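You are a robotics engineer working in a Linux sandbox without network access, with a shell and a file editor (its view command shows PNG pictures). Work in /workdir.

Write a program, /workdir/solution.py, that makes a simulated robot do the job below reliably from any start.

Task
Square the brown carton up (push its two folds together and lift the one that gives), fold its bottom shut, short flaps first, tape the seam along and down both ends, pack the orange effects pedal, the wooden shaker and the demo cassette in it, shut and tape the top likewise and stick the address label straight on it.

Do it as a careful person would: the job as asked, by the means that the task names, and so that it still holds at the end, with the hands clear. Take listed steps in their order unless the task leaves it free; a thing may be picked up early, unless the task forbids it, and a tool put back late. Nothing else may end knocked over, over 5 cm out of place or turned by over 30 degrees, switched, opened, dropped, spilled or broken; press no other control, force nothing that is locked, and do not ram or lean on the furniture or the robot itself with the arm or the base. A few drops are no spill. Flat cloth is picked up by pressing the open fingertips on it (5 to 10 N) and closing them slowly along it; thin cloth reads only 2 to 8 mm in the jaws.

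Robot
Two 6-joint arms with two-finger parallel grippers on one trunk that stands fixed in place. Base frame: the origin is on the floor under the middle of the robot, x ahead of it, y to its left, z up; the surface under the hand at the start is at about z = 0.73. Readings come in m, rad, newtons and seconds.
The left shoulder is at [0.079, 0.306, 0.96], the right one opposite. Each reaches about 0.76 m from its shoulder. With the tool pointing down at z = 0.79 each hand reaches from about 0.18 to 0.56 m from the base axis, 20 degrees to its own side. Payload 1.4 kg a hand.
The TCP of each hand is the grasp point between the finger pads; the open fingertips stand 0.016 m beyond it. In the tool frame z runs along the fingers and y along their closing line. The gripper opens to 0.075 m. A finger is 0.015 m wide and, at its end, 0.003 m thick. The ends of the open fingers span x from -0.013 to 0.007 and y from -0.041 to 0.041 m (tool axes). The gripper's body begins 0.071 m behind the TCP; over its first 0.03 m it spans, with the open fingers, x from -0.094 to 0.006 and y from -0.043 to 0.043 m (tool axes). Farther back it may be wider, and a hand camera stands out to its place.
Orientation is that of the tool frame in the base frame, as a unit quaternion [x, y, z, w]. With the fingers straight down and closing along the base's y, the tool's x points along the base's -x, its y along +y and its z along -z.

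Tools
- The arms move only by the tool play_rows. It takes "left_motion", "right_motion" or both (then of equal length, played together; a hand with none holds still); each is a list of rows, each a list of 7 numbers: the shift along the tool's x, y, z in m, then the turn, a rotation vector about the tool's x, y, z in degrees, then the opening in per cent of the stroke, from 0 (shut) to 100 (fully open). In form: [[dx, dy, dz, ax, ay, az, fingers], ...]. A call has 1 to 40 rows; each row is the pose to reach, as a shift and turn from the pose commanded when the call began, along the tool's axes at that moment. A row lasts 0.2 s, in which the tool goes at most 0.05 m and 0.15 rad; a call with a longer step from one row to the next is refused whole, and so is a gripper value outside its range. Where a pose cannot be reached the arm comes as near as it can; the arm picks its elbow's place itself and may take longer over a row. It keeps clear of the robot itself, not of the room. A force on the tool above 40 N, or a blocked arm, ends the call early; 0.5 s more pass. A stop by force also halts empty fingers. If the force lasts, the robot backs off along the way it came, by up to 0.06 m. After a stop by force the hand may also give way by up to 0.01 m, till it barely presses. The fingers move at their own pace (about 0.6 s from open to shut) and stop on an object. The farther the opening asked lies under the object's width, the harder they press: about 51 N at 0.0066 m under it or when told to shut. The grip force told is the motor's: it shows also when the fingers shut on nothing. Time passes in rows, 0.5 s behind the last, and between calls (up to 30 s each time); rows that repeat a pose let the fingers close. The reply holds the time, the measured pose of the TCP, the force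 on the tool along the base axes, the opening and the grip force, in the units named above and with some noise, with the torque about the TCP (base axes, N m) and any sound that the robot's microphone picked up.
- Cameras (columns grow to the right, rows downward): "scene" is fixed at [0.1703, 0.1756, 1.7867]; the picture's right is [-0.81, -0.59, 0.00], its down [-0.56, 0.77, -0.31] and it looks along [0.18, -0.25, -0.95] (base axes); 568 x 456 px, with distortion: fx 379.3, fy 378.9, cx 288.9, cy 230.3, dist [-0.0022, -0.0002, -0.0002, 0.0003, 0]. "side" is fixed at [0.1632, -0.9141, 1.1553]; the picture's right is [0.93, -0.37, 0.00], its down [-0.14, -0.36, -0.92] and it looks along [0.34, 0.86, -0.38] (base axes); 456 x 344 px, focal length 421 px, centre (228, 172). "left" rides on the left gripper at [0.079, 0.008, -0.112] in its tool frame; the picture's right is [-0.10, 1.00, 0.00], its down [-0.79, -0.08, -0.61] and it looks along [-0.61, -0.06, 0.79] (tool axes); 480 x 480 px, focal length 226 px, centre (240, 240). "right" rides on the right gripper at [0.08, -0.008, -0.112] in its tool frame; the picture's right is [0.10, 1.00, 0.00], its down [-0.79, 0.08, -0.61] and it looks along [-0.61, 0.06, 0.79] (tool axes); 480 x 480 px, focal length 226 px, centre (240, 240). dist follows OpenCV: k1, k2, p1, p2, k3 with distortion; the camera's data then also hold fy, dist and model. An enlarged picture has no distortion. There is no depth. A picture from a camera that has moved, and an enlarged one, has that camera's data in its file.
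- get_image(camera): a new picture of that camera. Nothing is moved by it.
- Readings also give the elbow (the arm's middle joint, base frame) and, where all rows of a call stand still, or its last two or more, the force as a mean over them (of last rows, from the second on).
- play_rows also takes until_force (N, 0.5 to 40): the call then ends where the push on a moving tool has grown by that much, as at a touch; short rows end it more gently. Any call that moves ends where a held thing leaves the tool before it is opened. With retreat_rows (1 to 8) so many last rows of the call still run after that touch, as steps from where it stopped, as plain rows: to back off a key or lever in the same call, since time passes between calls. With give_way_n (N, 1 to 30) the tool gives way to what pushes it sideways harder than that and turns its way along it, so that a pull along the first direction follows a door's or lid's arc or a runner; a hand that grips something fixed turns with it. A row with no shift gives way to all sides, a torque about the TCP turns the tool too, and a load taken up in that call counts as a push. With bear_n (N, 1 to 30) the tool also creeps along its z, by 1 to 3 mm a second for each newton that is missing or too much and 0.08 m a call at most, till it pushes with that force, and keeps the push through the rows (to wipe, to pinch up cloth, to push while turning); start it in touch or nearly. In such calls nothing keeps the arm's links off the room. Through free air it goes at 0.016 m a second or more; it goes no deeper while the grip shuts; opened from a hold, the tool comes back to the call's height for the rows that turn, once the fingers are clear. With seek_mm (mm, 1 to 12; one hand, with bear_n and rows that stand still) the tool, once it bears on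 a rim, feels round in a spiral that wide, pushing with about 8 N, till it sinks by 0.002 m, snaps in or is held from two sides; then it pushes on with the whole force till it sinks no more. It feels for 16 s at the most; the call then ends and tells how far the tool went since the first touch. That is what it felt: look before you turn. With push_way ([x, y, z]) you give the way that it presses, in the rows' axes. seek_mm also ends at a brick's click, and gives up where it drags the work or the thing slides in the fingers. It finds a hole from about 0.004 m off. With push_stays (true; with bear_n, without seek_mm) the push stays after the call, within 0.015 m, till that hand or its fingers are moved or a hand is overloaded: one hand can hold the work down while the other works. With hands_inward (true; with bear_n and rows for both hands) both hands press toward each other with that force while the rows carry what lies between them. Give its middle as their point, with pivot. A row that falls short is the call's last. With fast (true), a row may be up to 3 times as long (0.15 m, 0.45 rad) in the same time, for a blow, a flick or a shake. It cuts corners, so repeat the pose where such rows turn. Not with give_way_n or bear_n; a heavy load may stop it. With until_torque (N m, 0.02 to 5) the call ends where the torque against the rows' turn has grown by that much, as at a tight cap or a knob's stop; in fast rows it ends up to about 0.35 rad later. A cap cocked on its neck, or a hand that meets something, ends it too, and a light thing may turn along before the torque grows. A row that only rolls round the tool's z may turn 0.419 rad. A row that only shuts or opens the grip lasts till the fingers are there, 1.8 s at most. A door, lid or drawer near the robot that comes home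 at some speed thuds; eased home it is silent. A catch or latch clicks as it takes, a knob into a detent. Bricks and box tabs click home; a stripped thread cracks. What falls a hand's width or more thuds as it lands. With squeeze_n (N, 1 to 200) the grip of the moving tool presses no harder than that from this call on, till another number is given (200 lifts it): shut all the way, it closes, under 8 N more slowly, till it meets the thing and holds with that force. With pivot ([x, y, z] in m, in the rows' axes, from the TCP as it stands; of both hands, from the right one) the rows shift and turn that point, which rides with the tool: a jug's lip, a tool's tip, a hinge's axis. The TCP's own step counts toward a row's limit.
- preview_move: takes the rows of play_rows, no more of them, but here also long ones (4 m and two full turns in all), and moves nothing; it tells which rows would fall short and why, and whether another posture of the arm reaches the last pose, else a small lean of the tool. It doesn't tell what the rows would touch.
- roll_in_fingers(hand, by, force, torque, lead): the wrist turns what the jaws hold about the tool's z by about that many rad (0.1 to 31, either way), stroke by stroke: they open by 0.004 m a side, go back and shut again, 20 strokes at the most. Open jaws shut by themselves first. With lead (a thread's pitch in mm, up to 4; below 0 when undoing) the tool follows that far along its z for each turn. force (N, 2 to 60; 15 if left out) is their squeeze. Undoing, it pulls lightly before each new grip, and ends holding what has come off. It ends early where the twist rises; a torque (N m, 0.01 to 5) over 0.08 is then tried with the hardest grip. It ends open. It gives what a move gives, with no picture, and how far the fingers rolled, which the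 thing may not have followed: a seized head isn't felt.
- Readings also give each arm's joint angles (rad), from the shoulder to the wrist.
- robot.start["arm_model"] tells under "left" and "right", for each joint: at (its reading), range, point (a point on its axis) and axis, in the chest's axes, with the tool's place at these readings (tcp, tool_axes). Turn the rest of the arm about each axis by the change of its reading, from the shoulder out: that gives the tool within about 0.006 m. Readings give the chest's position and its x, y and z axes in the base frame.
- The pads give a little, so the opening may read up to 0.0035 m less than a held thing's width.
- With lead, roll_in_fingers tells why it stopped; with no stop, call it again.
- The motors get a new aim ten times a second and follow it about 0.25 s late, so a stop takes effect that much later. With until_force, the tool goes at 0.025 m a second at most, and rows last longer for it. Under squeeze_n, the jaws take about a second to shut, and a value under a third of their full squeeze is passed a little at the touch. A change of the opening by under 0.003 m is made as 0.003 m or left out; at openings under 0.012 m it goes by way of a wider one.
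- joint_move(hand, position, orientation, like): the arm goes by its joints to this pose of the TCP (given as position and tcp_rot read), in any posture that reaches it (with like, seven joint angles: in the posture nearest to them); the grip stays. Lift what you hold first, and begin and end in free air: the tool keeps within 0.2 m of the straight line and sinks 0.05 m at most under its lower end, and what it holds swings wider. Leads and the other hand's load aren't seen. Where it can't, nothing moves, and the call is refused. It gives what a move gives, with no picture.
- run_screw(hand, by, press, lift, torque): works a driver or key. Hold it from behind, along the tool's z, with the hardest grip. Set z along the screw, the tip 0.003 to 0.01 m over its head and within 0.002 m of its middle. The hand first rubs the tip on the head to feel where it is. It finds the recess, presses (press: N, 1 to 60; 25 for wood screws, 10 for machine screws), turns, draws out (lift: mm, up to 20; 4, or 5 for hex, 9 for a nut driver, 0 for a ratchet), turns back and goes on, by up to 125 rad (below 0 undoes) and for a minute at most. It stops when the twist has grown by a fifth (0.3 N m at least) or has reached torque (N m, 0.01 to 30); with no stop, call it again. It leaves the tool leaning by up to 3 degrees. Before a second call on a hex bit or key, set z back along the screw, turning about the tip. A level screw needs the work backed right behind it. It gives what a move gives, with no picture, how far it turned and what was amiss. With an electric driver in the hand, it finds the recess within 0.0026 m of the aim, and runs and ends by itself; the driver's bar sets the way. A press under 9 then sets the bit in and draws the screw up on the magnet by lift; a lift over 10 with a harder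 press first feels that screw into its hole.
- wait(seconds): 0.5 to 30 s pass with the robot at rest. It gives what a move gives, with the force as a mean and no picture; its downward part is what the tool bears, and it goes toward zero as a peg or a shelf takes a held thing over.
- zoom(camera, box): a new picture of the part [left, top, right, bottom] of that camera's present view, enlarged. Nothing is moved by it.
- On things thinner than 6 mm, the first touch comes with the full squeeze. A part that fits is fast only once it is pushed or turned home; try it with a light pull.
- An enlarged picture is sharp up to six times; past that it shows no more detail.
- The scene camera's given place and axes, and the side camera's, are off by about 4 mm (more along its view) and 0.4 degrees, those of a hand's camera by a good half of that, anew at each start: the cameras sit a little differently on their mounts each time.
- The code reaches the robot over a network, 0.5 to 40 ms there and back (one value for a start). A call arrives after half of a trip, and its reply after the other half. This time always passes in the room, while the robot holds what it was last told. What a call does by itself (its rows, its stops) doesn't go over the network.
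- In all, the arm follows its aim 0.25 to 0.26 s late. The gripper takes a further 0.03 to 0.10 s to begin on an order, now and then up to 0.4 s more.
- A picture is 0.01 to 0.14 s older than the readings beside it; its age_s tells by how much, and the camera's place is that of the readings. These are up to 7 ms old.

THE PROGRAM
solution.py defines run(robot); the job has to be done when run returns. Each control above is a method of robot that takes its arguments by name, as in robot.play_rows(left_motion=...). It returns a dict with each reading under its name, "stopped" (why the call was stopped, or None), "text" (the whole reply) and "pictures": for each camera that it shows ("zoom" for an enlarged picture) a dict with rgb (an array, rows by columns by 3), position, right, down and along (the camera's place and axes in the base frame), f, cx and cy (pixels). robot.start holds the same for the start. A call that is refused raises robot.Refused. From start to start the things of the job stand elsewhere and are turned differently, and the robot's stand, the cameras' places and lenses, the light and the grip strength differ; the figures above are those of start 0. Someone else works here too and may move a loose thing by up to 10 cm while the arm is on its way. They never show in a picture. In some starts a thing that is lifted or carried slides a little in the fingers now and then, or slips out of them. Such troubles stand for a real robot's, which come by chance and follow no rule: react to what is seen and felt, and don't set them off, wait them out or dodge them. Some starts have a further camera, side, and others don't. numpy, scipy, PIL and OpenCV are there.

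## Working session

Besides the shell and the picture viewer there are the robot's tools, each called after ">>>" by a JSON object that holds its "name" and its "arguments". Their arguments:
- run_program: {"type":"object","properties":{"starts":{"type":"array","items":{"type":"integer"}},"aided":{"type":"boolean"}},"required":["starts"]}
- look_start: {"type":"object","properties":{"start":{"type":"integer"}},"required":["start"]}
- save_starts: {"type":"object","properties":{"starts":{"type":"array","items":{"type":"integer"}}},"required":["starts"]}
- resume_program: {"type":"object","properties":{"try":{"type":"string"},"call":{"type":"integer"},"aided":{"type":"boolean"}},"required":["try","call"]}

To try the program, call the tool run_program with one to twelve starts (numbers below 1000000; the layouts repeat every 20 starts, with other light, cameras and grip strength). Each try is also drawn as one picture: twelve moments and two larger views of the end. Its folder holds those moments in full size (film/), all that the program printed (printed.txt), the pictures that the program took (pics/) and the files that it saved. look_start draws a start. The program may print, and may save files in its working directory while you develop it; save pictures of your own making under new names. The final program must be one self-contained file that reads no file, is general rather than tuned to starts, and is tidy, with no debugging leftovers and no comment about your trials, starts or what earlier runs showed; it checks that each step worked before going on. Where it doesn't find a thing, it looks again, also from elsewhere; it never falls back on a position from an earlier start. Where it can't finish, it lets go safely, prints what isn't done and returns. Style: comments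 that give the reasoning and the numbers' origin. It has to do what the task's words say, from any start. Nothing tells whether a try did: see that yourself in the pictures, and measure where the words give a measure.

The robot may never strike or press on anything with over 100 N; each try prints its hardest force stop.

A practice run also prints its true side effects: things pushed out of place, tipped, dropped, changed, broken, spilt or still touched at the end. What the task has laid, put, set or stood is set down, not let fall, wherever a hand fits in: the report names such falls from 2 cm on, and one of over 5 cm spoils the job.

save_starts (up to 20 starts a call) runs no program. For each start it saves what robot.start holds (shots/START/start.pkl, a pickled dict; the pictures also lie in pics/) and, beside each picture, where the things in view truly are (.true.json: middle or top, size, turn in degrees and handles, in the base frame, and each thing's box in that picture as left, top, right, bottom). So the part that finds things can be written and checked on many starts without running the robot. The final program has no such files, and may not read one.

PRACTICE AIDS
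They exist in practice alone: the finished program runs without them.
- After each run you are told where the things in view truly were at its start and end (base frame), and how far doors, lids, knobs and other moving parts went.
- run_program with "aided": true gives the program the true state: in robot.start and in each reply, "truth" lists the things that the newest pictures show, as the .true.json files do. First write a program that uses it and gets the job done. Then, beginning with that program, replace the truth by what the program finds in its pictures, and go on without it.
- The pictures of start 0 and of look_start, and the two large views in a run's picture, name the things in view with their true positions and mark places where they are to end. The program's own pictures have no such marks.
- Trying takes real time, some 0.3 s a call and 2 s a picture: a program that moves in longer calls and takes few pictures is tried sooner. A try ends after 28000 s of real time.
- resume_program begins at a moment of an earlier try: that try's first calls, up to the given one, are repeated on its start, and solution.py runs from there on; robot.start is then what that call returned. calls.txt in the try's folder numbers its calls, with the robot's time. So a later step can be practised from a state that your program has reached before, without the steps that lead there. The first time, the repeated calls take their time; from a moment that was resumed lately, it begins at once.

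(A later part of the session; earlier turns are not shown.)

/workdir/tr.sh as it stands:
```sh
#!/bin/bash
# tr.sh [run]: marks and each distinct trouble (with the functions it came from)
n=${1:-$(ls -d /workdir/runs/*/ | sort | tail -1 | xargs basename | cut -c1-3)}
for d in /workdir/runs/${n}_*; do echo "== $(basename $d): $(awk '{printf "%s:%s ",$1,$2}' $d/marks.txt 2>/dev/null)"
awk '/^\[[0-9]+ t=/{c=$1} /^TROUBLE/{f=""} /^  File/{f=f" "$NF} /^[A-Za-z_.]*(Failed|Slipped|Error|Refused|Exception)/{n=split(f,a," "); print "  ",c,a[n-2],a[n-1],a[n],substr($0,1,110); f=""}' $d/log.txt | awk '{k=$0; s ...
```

>>> {"name": "run_program", "arguments": {"starts": [43,2,9,11,14,16,17,18,19,33], "aided": true}}

```text
start 43: the program ran to its end; ended at 1539 s after 874 calls; force stops 0; side effects: none; picture: runs/105_start43/film.png
truly, at the start (base frame, m): brown carton middle [0.425, -0.185, 0.732], turned -90.0 degrees; orange effects pedal middle [0.465, 0.059, 0.749], turned 99.0 degrees; brown carton inside top [0.38, -0.185, 0.808], turned -90.0 degrees; wooden shaker middle [0.466, -0.027, 0.748], turned 109.0 degrees; demo cassette middle [0.61, -0.137, 0.765], turned -70.0 degrees; address label middle [0.582, 0.065, 0.805], turned -83.0 degrees; woofer middle [0.365, 0.365, 0.759], turned -90.0 degrees; brass thumb nut middle [0.345, 0.463, 0.737], turned -90.0 degrees; brass thumb nut middle [0.4, 0.463, 0.737], turned -90.0 degrees; woofer ring middle [0.365, 0.245, 0.735], turned -90.0 degrees; brown carton back bottom flap middle [0.336, -0.335, 0.741], turned to 0.0 degrees (shut 90.0, open 0.0); brown carton front bottom flap middle [0.336, -0.185, 0.732], turned to 0.0 degrees (shut 90.0, open 0.0); brown carton left bottom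 flap middle [0.34, -0.155, 0.738], turned to 0.0 degrees (shut 90.0, open 0.0); brown carton right bottom flap middle [0.34, -0.365, 0.734], turned to -0.0 degrees (shut 90.0, open 0.0); brown carton back wall middle [0.425, -0.335, 0.741], turned to 178.0 degrees (shut 90.0, open 0.0); plywood frame middle [0.54, 0.385, 0.742], turned 0.0 degrees
truly, at the end (base frame, m): brown carton middle [0.469, -0.2, 0.782], turned -63.0 degrees; orange effects pedal middle [0.411, -0.28, 0.757], turned 118.0 degrees; brown carton inside top [0.4, -0.235, 0.738], turned -63.0 degrees; wooden shaker middle [0.383, -0.223, 0.754], turned -61.0 degrees; demo cassette middle [0.402, -0.247, 0.768], turned -153.0 degrees; address label middle [0.374, -0.246, 0.835], turned -152.0 degrees; woofer middle [0.365, 0.365, 0.759], turned -90.0 degrees; woofer ring middle [0.365, 0.245, 0.735], turned -90.0 degrees; brass thumb nut middle [0.345, 0.463, 0.737], turned -90.0 degrees; brass thumb nut middle [0.4, 0.463, 0.737], turned -90.0 degrees; red tape gun middle [0.478, -0.514, 0.759], turned 14.0 degrees; plywood frame middle [0.54, 0.385, 0.742], turned 0.0 degrees; brown carton back wall middle [0.334, -0.275, 0.782], turned to 92.6 degrees (shut 90.0, open 0.0); brown carton right top flap middle [0.431, -0.3, 0.829], turned to 89.9 degrees (shut 90.0, open 0.0); grey baffle middle [0.54, 0.238, 0.741], turned 0.0 degrees; brown carton back top flap middle [0.368, -0.258, 0.833], turned to 90.1 degrees (shut 90.0, open 0.0)
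truly, parts that move: brown carton back bottom flap turns from 90 (shut) to 0 (open) degrees: 0 at the start, -6.4 to 90.3 on the way, 90 at the end; brown carton front bottom flap turns from 90 (shut) to 0 (open) degrees: 0 at the start, -0.2 to 90.4 on the way, 90 at the end; brown carton left bottom flap turns from 90 (shut) to 0 (open) degrees: 0 at the start, 0 to 168.2 on the way, 89.7 at the end; brown carton right bottom flap turns from 90 (shut) to 0 (open) degrees: -0 at the start, -0 to 134.9 on the way, 89.7 at the end; brown carton back wall turns from 90 (shut) to 0 (open) degrees: 178 at the start, 45 to 178 on the way, 92.6 at the end; brown carton left wall turns from 90 (shut) to 0 (open) degrees: 2 at the start, 2 to 135 on the way, 87.4 at the end; brown carton right wall turns from 90 (shut) to 0 (open) degrees: 2 at the start, 2 to 135 on the way, 87.4 at the end; brown carton left top flap turns from 90 (shut) to 0 (open) degrees: 0 at the start, -0.5 to 168.3 on the way, 93.9 at the end

start 2: the program ran to its end; ended at 1329 s after 760 calls; force stops 0; side effects: none; picture: runs/105_start2/film.png
truly, at the start (base frame, m): brown carton middle [0.336, -0.112, 0.732], turned -70.0 degrees; orange effects pedal middle [0.331, 0.083, 0.749], turned 110.0 degrees; brown carton inside top [0.294, -0.127, 0.808], turned -70.0 degrees; wooden shaker middle [0.355, 0.195, 0.748], turned -46.0 degrees; demo cassette middle [0.562, -0.156, 0.765], turned -78.0 degrees; address label middle [0.527, 0.138, 0.805], turned -113.0 degrees; woofer middle [0.315, 0.465, 0.759], turned -90.0 degrees; brown carton left bottom flap middle [0.246, -0.112, 0.738], turned to 0.0 degrees (shut 90.0, open 0.0); brown carton front bottom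 flap middle [0.253, -0.142, 0.732], turned to 0.0 degrees (shut 90.0, open 0.0); brown carton left wall middle [0.326, -0.083, 0.738], turned to 2.0 degrees (shut 90.0, open 0.0); brown carton back bottom flap middle [0.304, -0.283, 0.741], turned to 0.0 degrees (shut 90.0, open 0.0); woofer ring middle [0.315, 0.345, 0.735], turned -90.0 degrees; brown carton back wall middle [0.387, -0.253, 0.741], turned to 178.0 degrees (shut 90.0, open 0.0); brass thumb nut middle [0.295, 0.563, 0.737], turned -90.0 degrees; brown carton left top flap middle [0.406, -0.055, 0.738], turned to 0.0 degrees (shut 90.0, open 0.0); brass thumb nut middle [0.35, 0.563, 0.737], turned -90.0 degrees
truly, at the end (base frame, m): brown carton middle [0.534, -0.103, 0.782], turned -51.0 degrees; orange effects pedal middle [0.482, -0.2, 0.757], turned 130.0 degrees; brown carton inside top [0.474, -0.151, 0.738], turned -51.0 degrees; wooden shaker middle [0.451, -0.146, 0.754], turned -50.0 degrees; demo cassette middle [0.477, -0.162, 0.768], turned -140.0 degrees; address label middle [0.454, -0.167, 0.835], turned -142.0 degrees; woofer ring middle [0.315, 0.345, 0.735], turned -90.0 degrees; grey baffle middle [0.49, 0.338, 0.741], turned 0.0 degrees; woofer middle [0.315, 0.465, 0.759], turned -90.0 degrees; brown carton back top flap middle [0.446, -0.178, 0.833], turned to 90.0 degrees (shut 90.0, open 0.0); red tape gun middle [0.475, -0.448, 0.759], turned -4.0 degrees; plywood frame middle [0.49, 0.485, 0.742], turned 0.0 degrees; label feeder middle [0.55, 0.127, 0.767], turned -113.0 degrees; brown carton right top flap middle [0.517, -0.207, 0.829], turned to 89.9 degrees (shut 90.0, open 0.0); brown carton back wall middle [0.416, -0.201, 0.782], turned to 91.2 degrees (shut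 90.0, open 0.0); brass thumb nut middle [0.35, 0.563, 0.737], turned -90.0 degrees
truly, parts that move: brown carton left bottom flap turns from 90 (shut) to 0 (open) degrees: 0 at the start, -0.2 to 167 on the way, 89.7 at the end; brown carton front bottom flap turns from 90 (shut) to 0 (open) degrees: 0 at the start, -1.5 to 90.4 on the way, 90 at the end; brown carton left wall turns from 90 (shut) to 0 (open) degrees: 2 at the start, 2 to 135 on the way, 88.8 at the end; brown carton back bottom flap turns from 90 (shut) to 0 (open) degrees: 0 at the start, -3.9 to 90.3 on the way, 90 at the end; brown carton back wall turns from 90 (shut) to 0 (open) degrees: 178 at the start, 45 to 178 on the way, 91.2 at the end; brown carton left top flap turns from 90 (shut) to 0 (open) degrees: 0 at the start, 0 to 170.2 on the way, 93.3 at the end; brown carton right bottom flap turns from 90 (shut) to 0 (open) degrees: -0 at the start, -0 to 134.9 on the way, 89.7 at the end; brown carton front top flap turns from 90 (shut) to 0 (open) degrees: 0 at the start, -2.2 to 90.3 on the way, 90.2 at the end

start 9: the program ran to its end; ended at 575 s after 335 calls; force stops 0; side effects: none; picture: runs/105_start9/film.png
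truly, at the start (base frame, m): brown carton middle [0.375, -0.185, 0.732], turned -90.0 degrees; orange effects pedal middle [0.564, -0.095, 0.749], turned -102.0 degrees; brown carton inside top [0.33, -0.185, 0.808], turned -90.0 degrees; wooden shaker middle [0.364, 0.108, 0.748], turned -13.0 degrees; demo cassette middle [0.565, -0.26, 0.765], turned -88.0 degrees; address label middle [0.5, 0.055, 0.805], turned -90.0 degrees; woofer middle [0.315, 0.365, 0.759], turned -90.0 degrees; brass thumb nut middle [0.295, 0.463, 0.737], turned -90.0 degrees; brass thumb nut middle [0.35, 0.463, 0.737], turned -90.0 degrees; woofer ring middle [0.315, 0.245, 0.735], turned -90.0 degrees; plywood frame middle [0.49, 0.385, 0.742], turned 0.0 degrees; brown carton left bottom flap middle [0.29, -0.155, 0.738], turned to 0.0 degrees (shut 90.0, open 0.0); brown carton front bottom flap middle [0.286, -0.185, 0.732], turned to 0.0 degrees (shut 90.0, open 0.0); brown carton left wall middle [0.375, -0.155, 0.738], turned to 2.0 degrees (shut 90.0, open 0.0); brown carton back bottom flap middle [0.286, -0.335, 0.741], turned to 0.0 degrees (shut 90.0, open 0.0); brown carton back wall middle [0.375, -0.335, 0.741], turned to 178.0 degrees (shut 90.0, open 0.0)
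truly, at the end (base frame, m): brown carton middle [0.486, -0.184, 0.856], turned -119.0 degrees; orange effects pedal middle [0.573, -0.077, 0.749], turned -114.0 degrees; brown carton inside top [0.553, -0.221, 0.901], turned -119.0 degrees; wooden shaker middle [0.364, 0.108, 0.748], turned -13.0 degrees; demo cassette middle [0.661, -0.287, 0.763], turned -114.0 degrees; address label middle [0.5, 0.055, 0.805], turned -90.0 degrees; woofer middle [0.315, 0.365, 0.759], turned -90.0 degrees; woofer ring middle [0.315, 0.245, 0.735], turned -90.0 degrees; brown carton right wall middle [0.501, -0.317, 0.856], turned to 88.2 degrees (shut 90.0, open 0.0); brown carton right bottom flap middle [0.52, -0.284, 0.906], turned to 85.7 degrees (shut 90.0, open 0.0); red tape gun middle [0.424, -0.555, 0.759], turned 29.0 degrees; plywood frame middle [0.49, 0.385, 0.742], turned 0.0 degrees; brown carton front bottom flap middle [0.512, -0.198, 0.931], turned to 51.1 degrees (shut 90.0, open 0.0); brown carton right top flap middle [0.501, -0.316, 0.772], turned to -0.0 degrees (shut 90.0, open 0.0); grey baffle middle [0.49, 0.238, 0.741], turned 0.0 degrees; speaker back panel middle [0.47, 0.565, 0.788], turned -90.0 degrees
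truly, parts that move: brown carton left bottom flap turns from 90 (shut) to 0 (open) degrees: 0 at the start, 0 to 166.5 on the way, 100.9 at the end; brown carton front bottom flap turns from 90 (shut) to 0 (open) degrees: 0 at the start, 0 to 90.4 on the way, 51.1 at the end; brown carton left wall turns from 90 (shut) to 0 (open) degrees: 2 at the start, 2 to 135 on the way, 88.2 at the end; brown carton back bottom flap turns from 90 (shut) to 0 (open) degrees: 0 at the start, -4.9 to 48.1 on the way, 16.1 at the end; brown carton back wall turns from 90 (shut) to 0 (open) degrees: 178 at the start, 45 to 178 on the way, 91.8 at the end; brown carton right bottom flap turns from 90 (shut) to 0 (open) degrees: -0 at the start, -0 to 130.3 on the way, 85.7 at the end; brown carton right wall turns from 90 (shut) to 0 (open) degrees: 2 at the start, 2 to 135 on the way, 88.2 at the end; brown carton left top flap turns from 90 (shut) to 0 (open) degrees: 0 at the start, 0 to 0 on the way, -0 at the end

start 11: the program ran to its end; ended at 1248 s after 721 calls; force stops 0; side effects: none; picture: runs/105_start11/film.png
truly, at the start (base frame, m): brown carton middle [0.322, -0.175, 0.732], turned -111.0 degrees; orange effects pedal middle [0.229, 0.046, 0.749], turned 14.0 degrees; brown carton inside top [0.28, -0.159, 0.808], turned -111.0 degrees; wooden shaker middle [0.363, 0.065, 0.748], turned 113.0 degrees; demo cassette middle [0.503, -0.174, 0.765], turned -85.0 degrees; address label middle [0.483, 0.016, 0.805], turned -101.0 degrees; brown carton left wall middle [0.333, -0.147, 0.738], turned to 2.0 degrees (shut 90.0, open 0.0); brown carton back wall middle [0.268, -0.315, 0.741], turned to 178.0 degrees (shut 90.0, open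 0.0); brown carton front top flap middle [0.405, -0.206, 0.732], turned to 0.0 degrees (shut 90.0, open 0.0); brown carton left top flap middle [0.412, -0.177, 0.738], turned to 0.0 degrees (shut 90.0, open 0.0); brown carton back top flap middle [0.351, -0.346, 0.741], turned to 0.0 degrees (shut 90.0, open 0.0); brown carton front bottom flap middle [0.239, -0.143, 0.732], turned to 0.0 degrees (shut 90.0, open 0.0); brown carton left bottom flap middle [0.253, -0.116, 0.738], turned to 0.0 degrees (shut 90.0, open 0.0); brown carton right wall middle [0.258, -0.343, 0.734], turned to 2.0 degrees (shut 90.0, open 0.0); brown carton back bottom flap middle [0.185, -0.283, 0.741], turned to 0.0 degrees (shut 90.0, open 0.0); brown carton right top flap middle [0.337, -0.373, 0.734], turned to -0.0 degrees (shut 90.0, open 0.0)
truly, at the end (base frame, m): brown carton middle [0.478, -0.156, 0.782], turned -52.0 degrees; orange effects pedal middle [0.433, -0.248, 0.757], turned -51.0 degrees; brown carton inside top [0.417, -0.203, 0.738], turned -52.0 degrees; wooden shaker middle [0.393, -0.196, 0.754], turned 128.0 degrees; demo cassette middle [0.417, -0.215, 0.768], turned -141.0 degrees; address label middle [0.393, -0.22, 0.835], turned -143.0 degrees; woofer middle [0.265, 0.365, 0.759], turned -90.0 degrees; plywood frame middle [0.44, 0.385, 0.742], turned 0.0 degrees; grey baffle middle [0.44, 0.238, 0.741], turned 0.0 degrees; woofer ring middle [0.265, 0.245, 0.735], turned -90.0 degrees; speaker back panel middle [0.42, 0.565, 0.788], turned -90.0 degrees; label feeder middle [0.508, 0.011, 0.767], turned -101.0 degrees; oak parts strip middle [0.275, 0.635, 0.736], turned -90.0 degrees; red tape gun middle [0.416, -0.518, 0.759], turned 20.0 degrees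; leaflet middle [0.699, 0.565, 0.863], turned -90.0 degrees
truly, parts that move: brown carton left wall turns from 90 (shut) to 0 (open) degrees: 2 at the start, 2 to 135 on the way, 89.3 at the end; brown carton back wall turns from 90 (shut) to 0 (open) degrees: 178 at the start, 45 to 178 on the way, 90.7 at the end; brown carton front top flap turns from 90 (shut) to 0 (open) degrees: 0 at the start, -0.9 to 90.4 on the way, 90.2 at the end; brown carton left top flap turns from 90 (shut) to 0 (open) degrees: 0 at the start, 0 to 172 on the way, 93.5 at the end; brown carton back top flap turns from 90 (shut) to 0 (open) degrees: 0 at the start, -3.5 to 90.4 on the way, 90.1 at the end; brown carton front bottom flap turns from 90 (shut) to 0 (open) degrees: 0 at the start, -0.9 to 90.3 on the way, 90 at the end; brown carton left bottom flap turns from 90 (shut) to 0 (open) degrees: 0 at the start, 0 to 170.4 on the way, 89.7 at the end; brown carton right wall turns from 90 (shut) to 0 (open) degrees: 2 at the start, 2 to 135 on the way, 89.3 at the end

start 14: the program ran to its end; ended at 1268 s after 745 calls; force stops 0; side effects: none; picture: runs/105_start14/film.png
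truly, at the start (base frame, m): orange effects pedal middle [0.265, -0.007, 0.749], turned -65.0 degrees; brown carton inside top [0.285, -0.19, 0.808], turned -80.0 degrees; wooden shaker middle [0.383, 0.045, 0.748], turned 15.0 degrees; demo cassette middle [0.527, -0.177, 0.765], turned -92.0 degrees; address label middle [0.479, 0.037, 0.805], turned -77.0 degrees; woofer middle [0.265, 0.365, 0.759], turned -90.0 degrees; brass thumb nut middle [0.3, 0.463, 0.737], turned -90.0 degrees; brown carton back bottom flap middle [0.267, -0.345, 0.741], turned to 0.0 degrees (shut 90.0, open 0.0); brown carton back wall middle [0.354, -0.33, 0.741], turned to 178.0 degrees (shut 90.0, open 0.0); brass thumb nut middle [0.245, 0.463, 0.737], turned -90.0 degrees; brown carton front bottom flap middle [0.242, -0.197, 0.732], turned to 0.0 degrees (shut 90.0, open 0.0); brown carton left bottom flap middle [0.24, -0.167, 0.738], turned to 0.0 degrees (shut 90.0, open 0.0); brown carton left wall middle [0.324, -0.152, 0.738], turned to 2.0 degrees (shut 90.0, open 0.0); brown carton right bottom flap middle [0.276, -0.374, 0.734], turned to -0.0 degrees (shut 90.0, open 0.0); plywood frame middle [0.44, 0.385, 0.742], turned 0.0 degrees; brown carton back top flap middle [0.442, -0.315, 0.741], turned to 0.0 degrees (shut 90.0, open 0.0)
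truly, at the end (base frame, m): brown carton middle [0.497, -0.168, 0.782], turned -57.0 degrees; orange effects pedal middle [0.449, -0.255, 0.757], turned -55.0 degrees; brown carton inside top [0.432, -0.21, 0.738], turned -57.0 degrees; wooden shaker middle [0.415, -0.197, 0.754], turned -57.0 degrees; demo cassette middle [0.432, -0.221, 0.768], turned -146.0 degrees; address label middle [0.409, -0.225, 0.835], turned -147.0 degrees; woofer middle [0.265, 0.365, 0.759], turned -90.0 degrees; plywood frame middle [0.44, 0.385, 0.742], turned 0.0 degrees; grey baffle middle [0.44, 0.238, 0.741], turned 0.0 degrees; woofer ring middle [0.265, 0.245, 0.735], turned -90.0 degrees; brass thumb nut middle [0.3, 0.463, 0.737], turned -90.0 degrees; brass thumb nut middle [0.245, 0.463, 0.737], turned -90.0 degrees; red tape gun middle [0.387, -0.554, 0.759], turned 1.0 degrees; label feeder middle [0.504, 0.043, 0.767], turned -77.0 degrees; speaker back panel middle [0.42, 0.565, 0.788], turned -90.0 degrees; oak parts strip middle [0.275, 0.635, 0.736], turned -90.0 degrees
truly, parts that move: brown carton back bottom flap turns from 90 (shut) to 0 (open) degrees: 0 at the start, -4.6 to 90.3 on the way, 90 at the end; brown carton back wall turns from 90 (shut) to 0 (open) degrees: 178 at the start, 45 to 178 on the way, 90.9 at the end; brown carton front bottom flap turns from 90 (shut) to 0 (open) degrees: 0 at the start, -0.1 to 90.3 on the way, 90 at the end; brown carton left bottom flap turns from 90 (shut) to 0 (open) degrees: 0 at the start, 0 to 167.6 on the way, 89.7 at the end; brown carton left wall turns from 90 (shut) to 0 (open) degrees: 2 at the start, 2 to 135 on the way, 89.1 at the end; brown carton right bottom flap turns from 90 (shut) to 0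 (open) degrees: -0 at the start, -0 to 136.8 on the way, 89.7 at the end; brown carton back top flap turns from 90 (shut) to 0 (open) degrees: 0 at the start, -3 to 90.4 on the way, 90.1 at the end; brown carton front top flap turns from 90 (shut) to 0 (open) degrees: 0 at the start, -0.8 to 90.3 on the way, 90.2 at the end

start 16: the program ran to its end; ended at 800 s after 424 calls; force stops 0; side effects: none; picture: runs/105_start16/film.png
truly, at the start (base frame, m): brown carton middle [0.292, -0.272, 0.732], turned -58.0 degrees; orange effects pedal middle [0.363, 0.024, 0.749], turned 142.0 degrees; brown carton inside top [0.254, -0.296, 0.808], turned -58.0 degrees; wooden shaker middle [0.2, 0.025, 0.748], turned 0.0 degrees; demo cassette middle [0.511, -0.192, 0.765], turned -98.0 degrees; address label middle [0.468, -0.037, 0.805], turned -97.0 degrees; woofer middle [0.265, 0.315, 0.759], turned -90.0 degrees; brass thumb nut middle [0.3, 0.413, 0.737], turned -90.0 degrees; brass thumb nut middle [0.245, 0.413, 0.737], turned -90.0 degrees; plywood frame middle [0.44, 0.335, 0.742], turned 0.0 degrees; woofer ring middle [0.265, 0.195, 0.735], turned -90.0 degrees; speaker back panel middle [0.42, 0.515, 0.788], turned -90.0 degrees; brown carton left wall middle [0.276, -0.247, 0.738], turned to 2.0 degrees (shut 90.0, open 0.0); brown carton left bottom flap middle [0.204, -0.291, 0.738], turned to 0.0 degrees (shut 90.0, open 0.0); brown carton front bottom flap middle [0.216, -0.319, 0.732], turned to 0.0 degrees (shut 90.0, open 0.0); grey baffle middle [0.44, 0.188, 0.741], turned 0.0 degrees
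truly, at the end (base frame, m): brown carton middle [0.291, -0.267, 0.856], turned -64.0 degrees; orange effects pedal middle [0.363, 0.024, 0.749], turned 142.0 degrees; brown carton inside top [0.36, -0.233, 0.901], turned -64.0 degrees; wooden shaker middle [0.2, 0.025, 0.748], turned 0.0 degrees; demo cassette middle [0.279, 0.039, 0.765], turned -121.0 degrees; address label middle [0.468, -0.037, 0.805], turned -97.0 degrees; brown carton right bottom flap middle [0.392, -0.296, 0.906], turned to 86.1 degrees (shut 90.0, open 0.0); brown carton right wall middle [0.408, -0.331, 0.856], turned to 88.2 degrees (shut 90.0, open 0.0); brown carton front bottom flap middle [0.317, -0.254, 0.932], turned to 50.0 degrees (shut 90.0, open 0.0); red tape gun middle [0.239, -0.598, 0.759], turned -90.0 degrees; woofer middle [0.265, 0.315, 0.759], turned -90.0 degrees; brown carton right top flap middle [0.408, -0.331, 0.772], turned to -0.0 degrees (shut 90.0, open 0.0); brown carton back bottom flap middle [0.42, -0.208, 0.944], turned to 17.5 degrees (shut 90.0, open 0.0); brown carton front top flap middle [0.291, -0.266, 0.768], turned to 1.1 degrees (shut 90.0, open 0.0); woofer ring middle [0.265, 0.195, 0.735], turned -90.0 degrees; brass thumb nut middle [0.245, 0.413, 0.737], turned -90.0 degrees
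truly, parts that move: brown carton left wall turns from 90 (shut) to 0 (open) degrees: 2 at the start, 2 to 135 on the way, 88.2 at the end; brown carton left bottom flap turns from 90 (shut) to 0 (open) degrees: 0 at the start, 0 to 169 on the way, 95 at the end; brown carton front bottom flap turns from 90 (shut) to 0 (open) degrees: 0 at the start, -2.1 to 90.4 on the way, 50 at the end; brown carton left top flap turns from 90 (shut) to 0 (open) degrees: 0 at the start, 0 to 0 on the way, 0 at the end; brown carton front top flap turns from 90 (shut) to 0 (open) degrees: 0 at the start, -2 to 8.8 on the way, 1.1 at the end; brown carton back wall turns from 90 (shut) to 0 (open) degrees: 178 at the start, 45 to 178 on the way, 91.8 at the end; brown carton back bottom flap turns from 90 (shut) to 0 (open) degrees: 0 at the start, -5.7 to 53.4 on the way, 17.5 at the end; brown carton right bottom flap turns from 90 (shut) to 0 (open) degrees: -0 at the start, -0 to 135.6 on the way, 86.1 at the end

start 17: the program ran to its end; ended at 338 s after 182 calls; force stops 0; side effects: none; picture: runs/105_start17/film.png
truly, at the start (base frame, m): brown carton middle [0.375, -0.135, 0.732], turned -90.0 degrees; orange effects pedal middle [0.347, 0.056, 0.749], turned -94.0 degrees; brown carton inside top [0.33, -0.135, 0.808], turned -90.0 degrees; wooden shaker middle [0.286, 0.142, 0.748], turned 99.0 degrees; demo cassette middle [0.565, -0.21, 0.765], turned -88.0 degrees; address label middle [0.5, 0.105, 0.805], turned -90.0 degrees; label feeder middle [0.526, 0.105, 0.767], turned -90.0 degrees; brown carton back bottom flap middle [0.286, -0.285, 0.741], turned to 0.0 degrees (shut 90.0, open 0.0); woofer ring middle [0.315, 0.295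, 0.735], turned -90.0 degrees; brown carton back wall middle [0.375, -0.285, 0.741], turned to 178.0 degrees (shut 90.0, open 0.0); brown carton right bottom flap middle [0.29, -0.315, 0.734], turned to -0.0 degrees (shut 90.0, open 0.0); brown carton right wall middle [0.375, -0.315, 0.734], turned to 2.0 degrees (shut 90.0, open 0.0); brown carton left bottom flap middle [0.29, -0.105, 0.738], turned to 0.0 degrees (shut 90.0, open 0.0); brown carton left wall middle [0.375, -0.105, 0.738], turned to 2.0 degrees (shut 90.0, open 0.0); brown carton front bottom flap middle [0.286, -0.135, 0.732], turned to 0.0 degrees (shut 90.0, open 0.0); brown carton back top flap middle [0.464, -0.285, 0.741], turned to 0.0 degrees (shut 90.0, open 0.0)
truly, at the end (base frame, m): brown carton middle [0.408, -0.21, 0.732], turned -98.0 degrees; orange effects pedal middle [0.347, 0.056, 0.749], turned -94.0 degrees; brown carton inside top [0.364, -0.203, 0.808], turned -98.0 degrees; wooden shaker middle [0.286, 0.142, 0.748], turned 99.0 degrees; demo cassette middle [0.565, -0.21, 0.765], turned -88.0 degrees; address label middle [0.5, 0.105, 0.805], turned -90.0 degrees; woofer ring middle [0.315, 0.295, 0.735], turned -90.0 degrees; woofer middle [0.315, 0.415, 0.759], turned -90.0 degrees; brown carton right bottom flap middle [0.308, -0.309, 0.808], turned to -0.0 degrees (shut 90.0, open 0.0); grey baffle middle [0.49, 0.288, 0.741], turned 0.0 degrees; brown carton back bottom flap middle [0.319, -0.209, 0.885], turned to 0.0 degrees (shut 90.0, open 0.0); plywood frame middle [0.49, 0.435, 0.742], turned 0.0 degrees; brown carton right wall middle [0.392, -0.322, 0.808], turned to 85.1 degrees (shut 90.0, open 0.0); label feeder middle [0.526, 0.105, 0.767], turned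 -90.0 degrees; red tape gun middle [0.424, -0.521, 0.759], turned 10.0 degrees; brown carton back wall middle [0.407, -0.222, 0.885], turned to 94.9 degrees (shut 90.0, open 0.0)
truly, parts that move: brown carton back bottom flap turns from 90 (shut) to 0 (open) degrees: 0 at the start, 0 to 0 on the way, 0 at the end; brown carton back wall turns from 90 (shut) to 0 (open) degrees: 178 at the start, 45 to 178 on the way, 94.9 at the end; brown carton right bottom flap turns from 90 (shut) to 0 (open) degrees: -0 at the start, -0 to -0 on the way, -0 at the end; brown carton right wall turns from 90 (shut) to 0 (open) degrees: 2 at the start, 2 to 135 on the way, 85.1 at the end; brown carton left bottom flap turns from 90 (shut) to 0 (open) degrees: 0 at the start, 0 to 0 on the way, 0 at the end; brown carton left wall turns from 90 (shut) to 0 (open) degrees: 2 at the start, 2 to 135 on the way, 85.1 at the end; brown carton front bottom flap turns from 90 (shut) to 0 (open) degrees: 0 at the start, 0 to 0.6 on the way, 0.6 at the end; brown carton back top flap turns from 90 (shut) to 0 (open) degrees: 0 at the start, 0 to 0 on the way, 0 at the end

start 18: the program ran to its end; ended at 1201 s after 701 calls; force stops 0; side effects: music stand tipped; music stand was pushed out of place; picture: runs/105_start18/film.png
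truly, at the start (base frame, m): brown carton middle [0.451, -0.067, 0.732], turned -86.0 degrees; orange effects pedal middle [0.393, 0.119, 0.749], turned -84.0 degrees; brown carton inside top [0.407, -0.07, 0.808], turned -86.0 degrees; wooden shaker middle [0.456, 0.195, 0.748], turned 97.0 degrees; demo cassette middle [0.617, 0.0, 0.765], turned -92.0 degrees; address label middle [0.57, 0.192, 0.805], turned -88.0 degrees; woofer middle [0.365, 0.515, 0.759], turned -90.0 degrees; brown carton back bottom flap middle [0.373, -0.223, 0.741], turned to 0.0 degrees (shut 90.0, open 0.0); brown carton front bottom flap middle [0.363, -0.073, 0.732], turned to 0.0 degrees (shut 90.0, open 0.0); brown carton left bottom flap middle [0.365, -0.043, 0.738], turned to 0.0 degrees (shut 90.0, open 0.0); woofer ring middle [0.365, 0.395, 0.735], turned -90.0 degrees; brass thumb nut middle [0.345, 0.613, 0.737], turned -90.0 degrees; brown carton back wall middle [0.462, -0.216, 0.741], turned to 178.0 degrees (shut 90.0, open 0.0); brown carton left wall middle [0.449, -0.037, 0.738], turned to 2.0 degrees (shut 90.0, open 0.0); brass thumb nut middle [0.4, 0.613, 0.737], turned -90.0 degrees; brown carton back top flap middle [0.55, -0.21, 0.741], turned to 0.0 degrees (shut 90.0, open 0.0)
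truly, at the end (base frame, m): brown carton middle [0.463, -0.144, 0.782], turned -59.0 degrees; orange effects pedal middle [0.403, -0.229, 0.757], turned -59.0 degrees; brown carton inside top [0.396, -0.183, 0.738], turned -59.0 degrees; wooden shaker middle [0.378, -0.169, 0.754], turned 121.0 degrees; demo cassette middle [0.399, -0.191, 0.768], turned 31.0 degrees; address label middle [0.373, -0.193, 0.835], turned -150.0 degrees; brown carton right top flap middle [0.431, -0.242, 0.829], turned to 89.9 degrees (shut 90.0, open 0.0); brown carton back top flap middle [0.364, -0.203, 0.833], turned to 90.1 degrees (shut 90.0, open 0.0); brown carton right wall middle [0.451, -0.275, 0.782], turned to 89.4 degrees (shut 90.0, open 0.0); woofer ring middle [0.365, 0.395, 0.735], turned -90.0 degrees; brown carton back wall middle [0.331, -0.223, 0.782], turned to 90.6 degrees (shut 90.0, open 0.0); red tape gun middle [0.493, -0.387, 0.759], turned 3.0 degrees; brown carton front top flap middle [0.43, -0.163, 0.833], turned to 90.2 degrees (shut 90.0, open 0.0); grey baffle middle [0.54, 0.388, 0.741], turned 0.0 degrees; brown carton left top flap middle [0.362, -0.124, 0.826], turned to 94.3 degrees (shut 90.0, open 0.0); brown carton back bottom flap middle [0.364, -0.203, 0.732], turned to 90.0 degrees (shut 90.0, open 0.0)
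truly, parts that move: brown carton back bottom flap turns from 90 (shut) to 0 (open) degrees: 0 at the start, -4.8 to 90.3 on the way, 90 at the end; brown carton front bottom flap turns from 90 (shut) to 0 (open) degrees: 0 at the start, -1.5 to 90.5 on the way, 90 at the end; brown carton left bottom flap turns from 90 (shut) to 0 (open) degrees: 0 at the start, -0.1 to 170.7 on the way, 89.7 at the end; brown carton back wall turns from 90 (shut) to 0 (open) degrees: 178 at the start, 45 to 178 on the way, 90.6 at the end; brown carton left wall turns from 90 (shut) to 0 (open) degrees: 2 at the start, 2 to 135 on the way, 89.4 at the end; brown carton back top flap turns from 90 (shut) to 0 (open) degrees: 0 at the start, -3 to 90.5 on the way, 90.1 at the end; brown carton front top flap turns from 90 (shut) to 0 (open) degrees: 0 at the start, -0.5 to 90.3 on the way, 90.2 at the end; brown carton left top flap turns from 90 (shut) to 0 (open) degrees: 0 at the start, 0 to 172 on the way, 94.3 at the end

start 19: the program ran to its end; ended at 1151 s after 676 calls; force stops 0; side effects: none; picture: runs/105_start19/film.png
truly, at the start (base frame, m): brown carton middle [0.399, -0.097, 0.732], turned -94.0 degrees; orange effects pedal middle [0.338, 0.073, 0.749], turned -87.0 degrees; brown carton inside top [0.354, -0.093, 0.808], turned -94.0 degrees; wooden shaker middle [0.393, 0.157, 0.748], turned 61.0 degrees; demo cassette middle [0.596, -0.096, 0.765], turned -84.0 degrees; address label middle [0.523, 0.14, 0.805], turned -98.0 degrees; brown carton left bottom flap middle [0.316, -0.06, 0.738], turned to 0.0 degrees (shut 90.0, open 0.0); brown carton front bottom flap middle [0.31, -0.09, 0.732], turned to 0.0 degrees (shut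 90.0, open 0.0); brown carton left wall middle [0.401, -0.067, 0.738], turned to 2.0 degrees (shut 90.0, open 0.0); brown carton back bottom flap middle [0.299, -0.24, 0.741], turned to 0.0 degrees (shut 90.0, open 0.0); brown carton back wall middle [0.387, -0.246, 0.741], turned to 178.0 degrees (shut 90.0, open 0.0); brown carton right bottom flap middle [0.3, -0.27, 0.734], turned to -0.0 degrees (shut 90.0, open 0.0); brown carton left top flap middle [0.486, -0.073, 0.738], turned to 0.0 degrees (shut 90.0, open 0.0); brown carton front top flap middle [0.487, -0.103, 0.732], turned to 0.0 degrees (shut 90.0, open 0.0); brown carton right wall middle [0.385, -0.276, 0.734], turned to 2.0 degrees (shut 90.0, open 0.0); label feeder middle [0.549, 0.136, 0.767], turned -98.0 degrees
truly, at the end (base frame, m): brown carton middle [0.485, -0.164, 0.782], turned -60.0 degrees; orange effects pedal middle [0.432, -0.248, 0.757], turned -57.0 degrees; brown carton inside top [0.419, -0.203, 0.738], turned -60.0 degrees; wooden shaker middle [0.4, -0.193, 0.754], turned -59.0 degrees; demo cassette middle [0.422, -0.214, 0.768], turned 32.0 degrees; address label middle [0.399, -0.212, 0.835], turned -149.0 degrees; woofer ring middle [0.315, 0.345, 0.735], turned -90.0 degrees; grey baffle middle [0.49, 0.338, 0.741], turned 0.0 degrees; woofer middle [0.315, 0.465, 0.759], turned -90.0 degrees; brown carton back top flap middle [0.386, -0.224, 0.833], turned to 90.1 degrees (shut 90.0, open 0.0); brown carton back wall middle [0.353, -0.243, 0.782], turned to 91.0 degrees (shut 90.0, open 0.0); plywood frame middle [0.49, 0.485, 0.742], turned 0.0 degrees; label feeder middle [0.549, 0.136, 0.767], turned -98.0 degrees; brown carton right top flap middle [0.453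, -0.263, 0.829], turned to 89.9 degrees (shut 90.0, open 0.0); red tape gun middle [0.442, -0.457, 0.759], turned 4.0 degrees; brown carton right wall middle [0.473, -0.296, 0.782], turned to 89.0 degrees (shut 90.0, open 0.0)
truly, parts that move: brown carton left bottom flap turns from 90 (shut) to 0 (open) degrees: 0 at the start, 0 to 169.8 on the way, 89.7 at the end; brown carton front bottom flap turns from 90 (shut) to 0 (open) degrees: 0 at the start, -1.6 to 90.5 on the way, 90 at the end; brown carton left wall turns from 90 (shut) to 0 (open) degrees: 2 at the start, 2 to 135 on the way, 89 at the end; brown carton back bottom flap turns from 90 (shut) to 0 (open) degrees: 0 at the start, -4 to 90.3 on the way, 90 at the end; brown carton back wall turns from 90 (shut) to 0 (open) degrees: 178 at the start, 45 to 178 on the way, 91 at the end; brown carton right bottom flap turns from 90 (shut) to 0 (open) degrees: -0 at the start, -0 to 137 on the way, 89.7 at the end; brown carton left top flap turns from 90 (shut) to 0 (open) degrees: 0 at the start, -0.1 to 167 on the way, 91.8 at the end; brown carton front top flap turns from 90 (shut) to 0 (open) degrees: 0 at the start, -2 to 90.3 on the way, 90.2 at the end

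start 33: the program ran to its end; ended at 1283 s after 736 calls; force stops 0; side effects: none; picture: runs/105_start33/film.png
truly, at the start (base frame, m): brown carton middle [0.274, -0.117, 0.732], turned -71.0 degrees; orange effects pedal middle [0.52, -0.047, 0.749], turned -163.0 degrees; brown carton inside top [0.231, -0.131, 0.808], turned -71.0 degrees; wooden shaker middle [0.259, 0.141, 0.748], turned 177.0 degrees; demo cassette middle [0.518, -0.237, 0.765], turned -68.0 degrees; address label middle [0.455, 0.132, 0.805], turned -78.0 degrees; brown carton back wall middle [0.322, -0.258, 0.741], turned to 178.0 degrees (shut 90.0, open 0.0); brown carton left top flap middle [0.344, -0.061, 0.738], turned to 0.0 degrees (shut 90.0, open 0.0); brown carton right wall middle [0.332, -0.287, 0.734], turned to 2.0 degrees (shut 90.0, open 0.0); brown carton back bottom flap middle [0.238, -0.287, 0.741], turned to 0.0 degrees (shut 90.0, open 0.0); brown carton left wall middle [0.264, -0.088, 0.738], turned to 2.0 degrees (shut 90.0, open 0.0); brown carton right bottom flap middle [0.252, -0.314, 0.734], turned to -0.0 degrees (shut 90.0, open 0.0); brown carton back top flap middle [0.406, -0.23, 0.741], turned to 0.0 degrees (shut 90.0, open 0.0); brown carton right top flap middle [0.412, -0.259, 0.734], turned to -0.0 degrees (shut 90.0, open 0.0); brown carton front top flap middle [0.358, -0.088, 0.732], turned to 0.0 degrees (shut 90.0, open 0.0); brown carton left bottom flap middle [0.184, -0.116, 0.738], turned to 0.0 degrees (shut 90.0, open 0.0)
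truly, at the end (base frame, m): brown carton middle [0.467, -0.158, 0.782], turned -60.0 degrees; orange effects pedal middle [0.411, -0.244, 0.757], turned 120.0 degrees; brown carton inside top [0.401, -0.197, 0.738], turned -60.0 degrees; wooden shaker middle [0.384, -0.184, 0.754], turned 121.0 degrees; demo cassette middle [0.401, -0.21, 0.768], turned -149.0 degrees; address label middle [0.377, -0.209, 0.835], turned -149.0 degrees; grey baffle middle [0.44, 0.288, 0.741], turned 0.0 degrees; woofer ring middle [0.265, 0.295, 0.735], turned -90.0 degrees; woofer middle [0.265, 0.415, 0.759], turned -90.0 degrees; plywood frame middle [0.44, 0.435, 0.742], turned 0.0 degrees; label feeder middle [0.481, 0.137, 0.767], turned -78.0 degrees; red tape gun middle [0.392, -0.497, 0.759], turned 0.0 degrees; speaker back panel middle [0.42, 0.615, 0.788], turned -90.0 degrees; brown carton back wall middle [0.335, -0.236, 0.782], turned to 90.3 degrees (shut 90.0, open 0.0); brown carton back top flap middle [0.368, -0.217, 0.833], turned to 90.2 degrees (shut 90.0, open 0.0)
truly, parts that move: brown carton back wall turns from 90 (shut) to 0 (open) degrees: 178 at the start, 45 to 178 on the way, 90.3 at the end; brown carton left top flap turns from 90 (shut) to 0 (open) degrees: 0 at the start, 0 to 169.2 on the way, 95 at the end; brown carton right wall turns from 90 (shut) to 0 (open) degrees: 2 at the start, 2 to 135 on the way, 89.7 at the end; brown carton back bottom flap turns from 90 (shut) to 0 (open) degrees: 0 at the start, -3.2 to 90.3 on the way, 90 at the end; brown carton left wall turns from 90 (shut) to 0 (open) degrees: 2 at the start, 2 to 135 on the way, 89.7 at the end; brown carton right bottom flap turns from 90 (shut) to 0 (open) degrees: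 -0 at the start, -0 to 138.5 on the way, 89.7 at the end; brown carton back top flap turns from 90 (shut) to 0 (open) degrees: 0 at the start, -3.8 to 90.7 on the way, 90.2 at the end; brown carton right top flap turns from 90 (shut) to 0 (open) degrees: -0 at the start, -0 to 133.2 on the way, 89.9 at the end
```

```bash
cd /workdir; ./tr.sh 105 5; grep -v '^\[' runs/105_start17/log.txt | cut -c1-140 | tail -42
```

```text
== 105_start11: survey:66 square:147 stand:158 close1:269 seal1:344 turn:368 pedal:417 shaker:466 cassette:490 close2:575 seal2:649 label:699 tidy:721 
== 105_start14: survey:69 square:154 stand:169 close1:265 seal1:341 turn:355 pedal:397 shaker:469 cassette:499 close2:595 seal2:669 label:719 tidy:745 
== 105_start16: survey:71 square:232 stand:244 close1:378 
   [224 attempt <lambda> square a_base.Failed: the carton does not open
== 105_start17: survey:66 square:166 
== 105_start18: survey:68 square:125 stand:136 close1:249 seal1:325 turn:339 pedal:360 shaker:408 cassette:457 close2:544 seal2:627 label:674 tidy:701 
== 105_start19: survey:67 square:132 stand:143 close1:258 seal1:352 turn:366 pedal:385 shaker:421 cassette:446 close2:534 seal2:609 label:655 tidy:676 
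== 105_start2: survey:65 square:158 stand:169 close1:283 seal1:386 turn:409 pedal:443 shaker:488 cassette:512 close2:605 seal2:681 label:730 tidy:760 
== 105_start33: survey:68 square:186 stand:198 close1:327 seal1:418 turn:432 pedal:453 shaker:480 cassette:508 close2:593 seal2:668 label:714 tidy:736 
== 105_start43: survey:69 square:109 stand:120 close1:256 seal1:497 turn:530 pedal:549 shaker:586 cassette:618 close2:703 seal2:789 label:844 tidy:874 
   [511 attempt turn_over track a_base.Failed: the carton does not lie or stand as it should
== 105_start9: survey:65 square:104 stand:115 close1:237 
   [313 attempt seal track a_base.Failed: the carton does not lie or stand as it should
   [320  attempt track a_base.Failed: the carton does not lie or stand as it should
   [334 f attempt track a_base.Failed: the carton does not lie or stand as it should
TROUBLE 11, in <lambda>
    ("stand it up", lambda: self.stand((FIRST_TOP, SECOND_TOP))),
                            ~~~~~~~~~~^^^^^^^^^^^^^^^^^^^^^^^^^
  File "/workdir/src/n_turn.py", line 87, in stand
    self.stand_up(*self.work_places(tops))
    ~~~~~~~~~~~~~^^^^^^^^^^^^^^^^^^^^^^^^^
  File "/workdir/src/k_open.py", line 253, in stand_up
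    k = self.arrange([("right", pose, 0.04, []) for pose in poses[:2] + poses[4:9:2] + poses[-1:]],
                     liking[goal] - (style[1] / 50) ** 2 - 5 * np.abs(style[2]) - short / 70, swept, goal)
  File "/workdir/src/j_handle.py", line 189, in arrange
    raise Cramped("there is no room for the hands")
a_base.Cramped: there is no room for the hands

places [  0.38  -0.24 -66.  ] [0.78 0.06]
arrange 41 0.97 0.78 [1.0, 1.0, 1.0, 1.0, 0.97, 1.0]
arrange 41 0.97 -8.22 [1.0, 1.0, 1.0, 1.0, 0.97, 1.0]
arrange 41 0.97 -17.22 [1.0, 1.0, 1.0, 1.0, 0.97, 1.0]
arrange 41 0.97 -26.22 [1.0, 1.0, 1.0, 1.0, 0.97, 1.0]
TROUBLE 11, in <lambda>
    ("stand it up", lambda: self.stand((FIRST_TOP, SECOND_TOP))),
                            ~~~~~~~~~~^^^^^^^^^^^^^^^^^^^^^^^^^
  File "/workdir/src/n_turn.py", line 87, in stand
    self.stand_up(*self.work_places(tops))
    ~~~~~~~~~~~~~^^^^^^^^^^^^^^^^^^^^^^^^^
  File "/workdir/src/k_open.py", line 253, in stand_up
    k = self.arrange([("right", pose, 0.04, []) for pose in poses[:2] + poses[4:9:2] + poses[-1:]],
                     liking[goal] - (style[1] / 50) ** 2 - 5 * np.abs(style[2]) - short / 70, swept, goal)
  File "/workdir/src/j_handle.py", line 189, in arrange
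    raise Cramped("there is no room for the hands")
a_base.Cramped: there is no room for the hands

          ~~~~~~~~~~^^^^^^^^^^^^^^^^^^^^^^^^^
  File "/workdir/src/n_turn.py", line 87, in stand
    self.stand_up(*self.work_places(tops))
    ~~~~~~~~~~~~~^^^^^^^^^^^^^^^^^^^^^^^^^
  File "/workdir/src/k_open.py", line 253, in stand_up
    k = self.arrange([("right", pose, 0.04, []) for pose in poses[:2] + poses[4:9:2] + poses[-1:]],
                     liking[goal] - (style[1] / 50) ** 2 - 5 * np.abs(style[2]) - short / 70, swept, goal)
  File "/workdir/src/j_handle.py", line 189, in arrange
    raise Cramped("there is no room for the hands")
a_base.Cramped: there is no room for the hands
```

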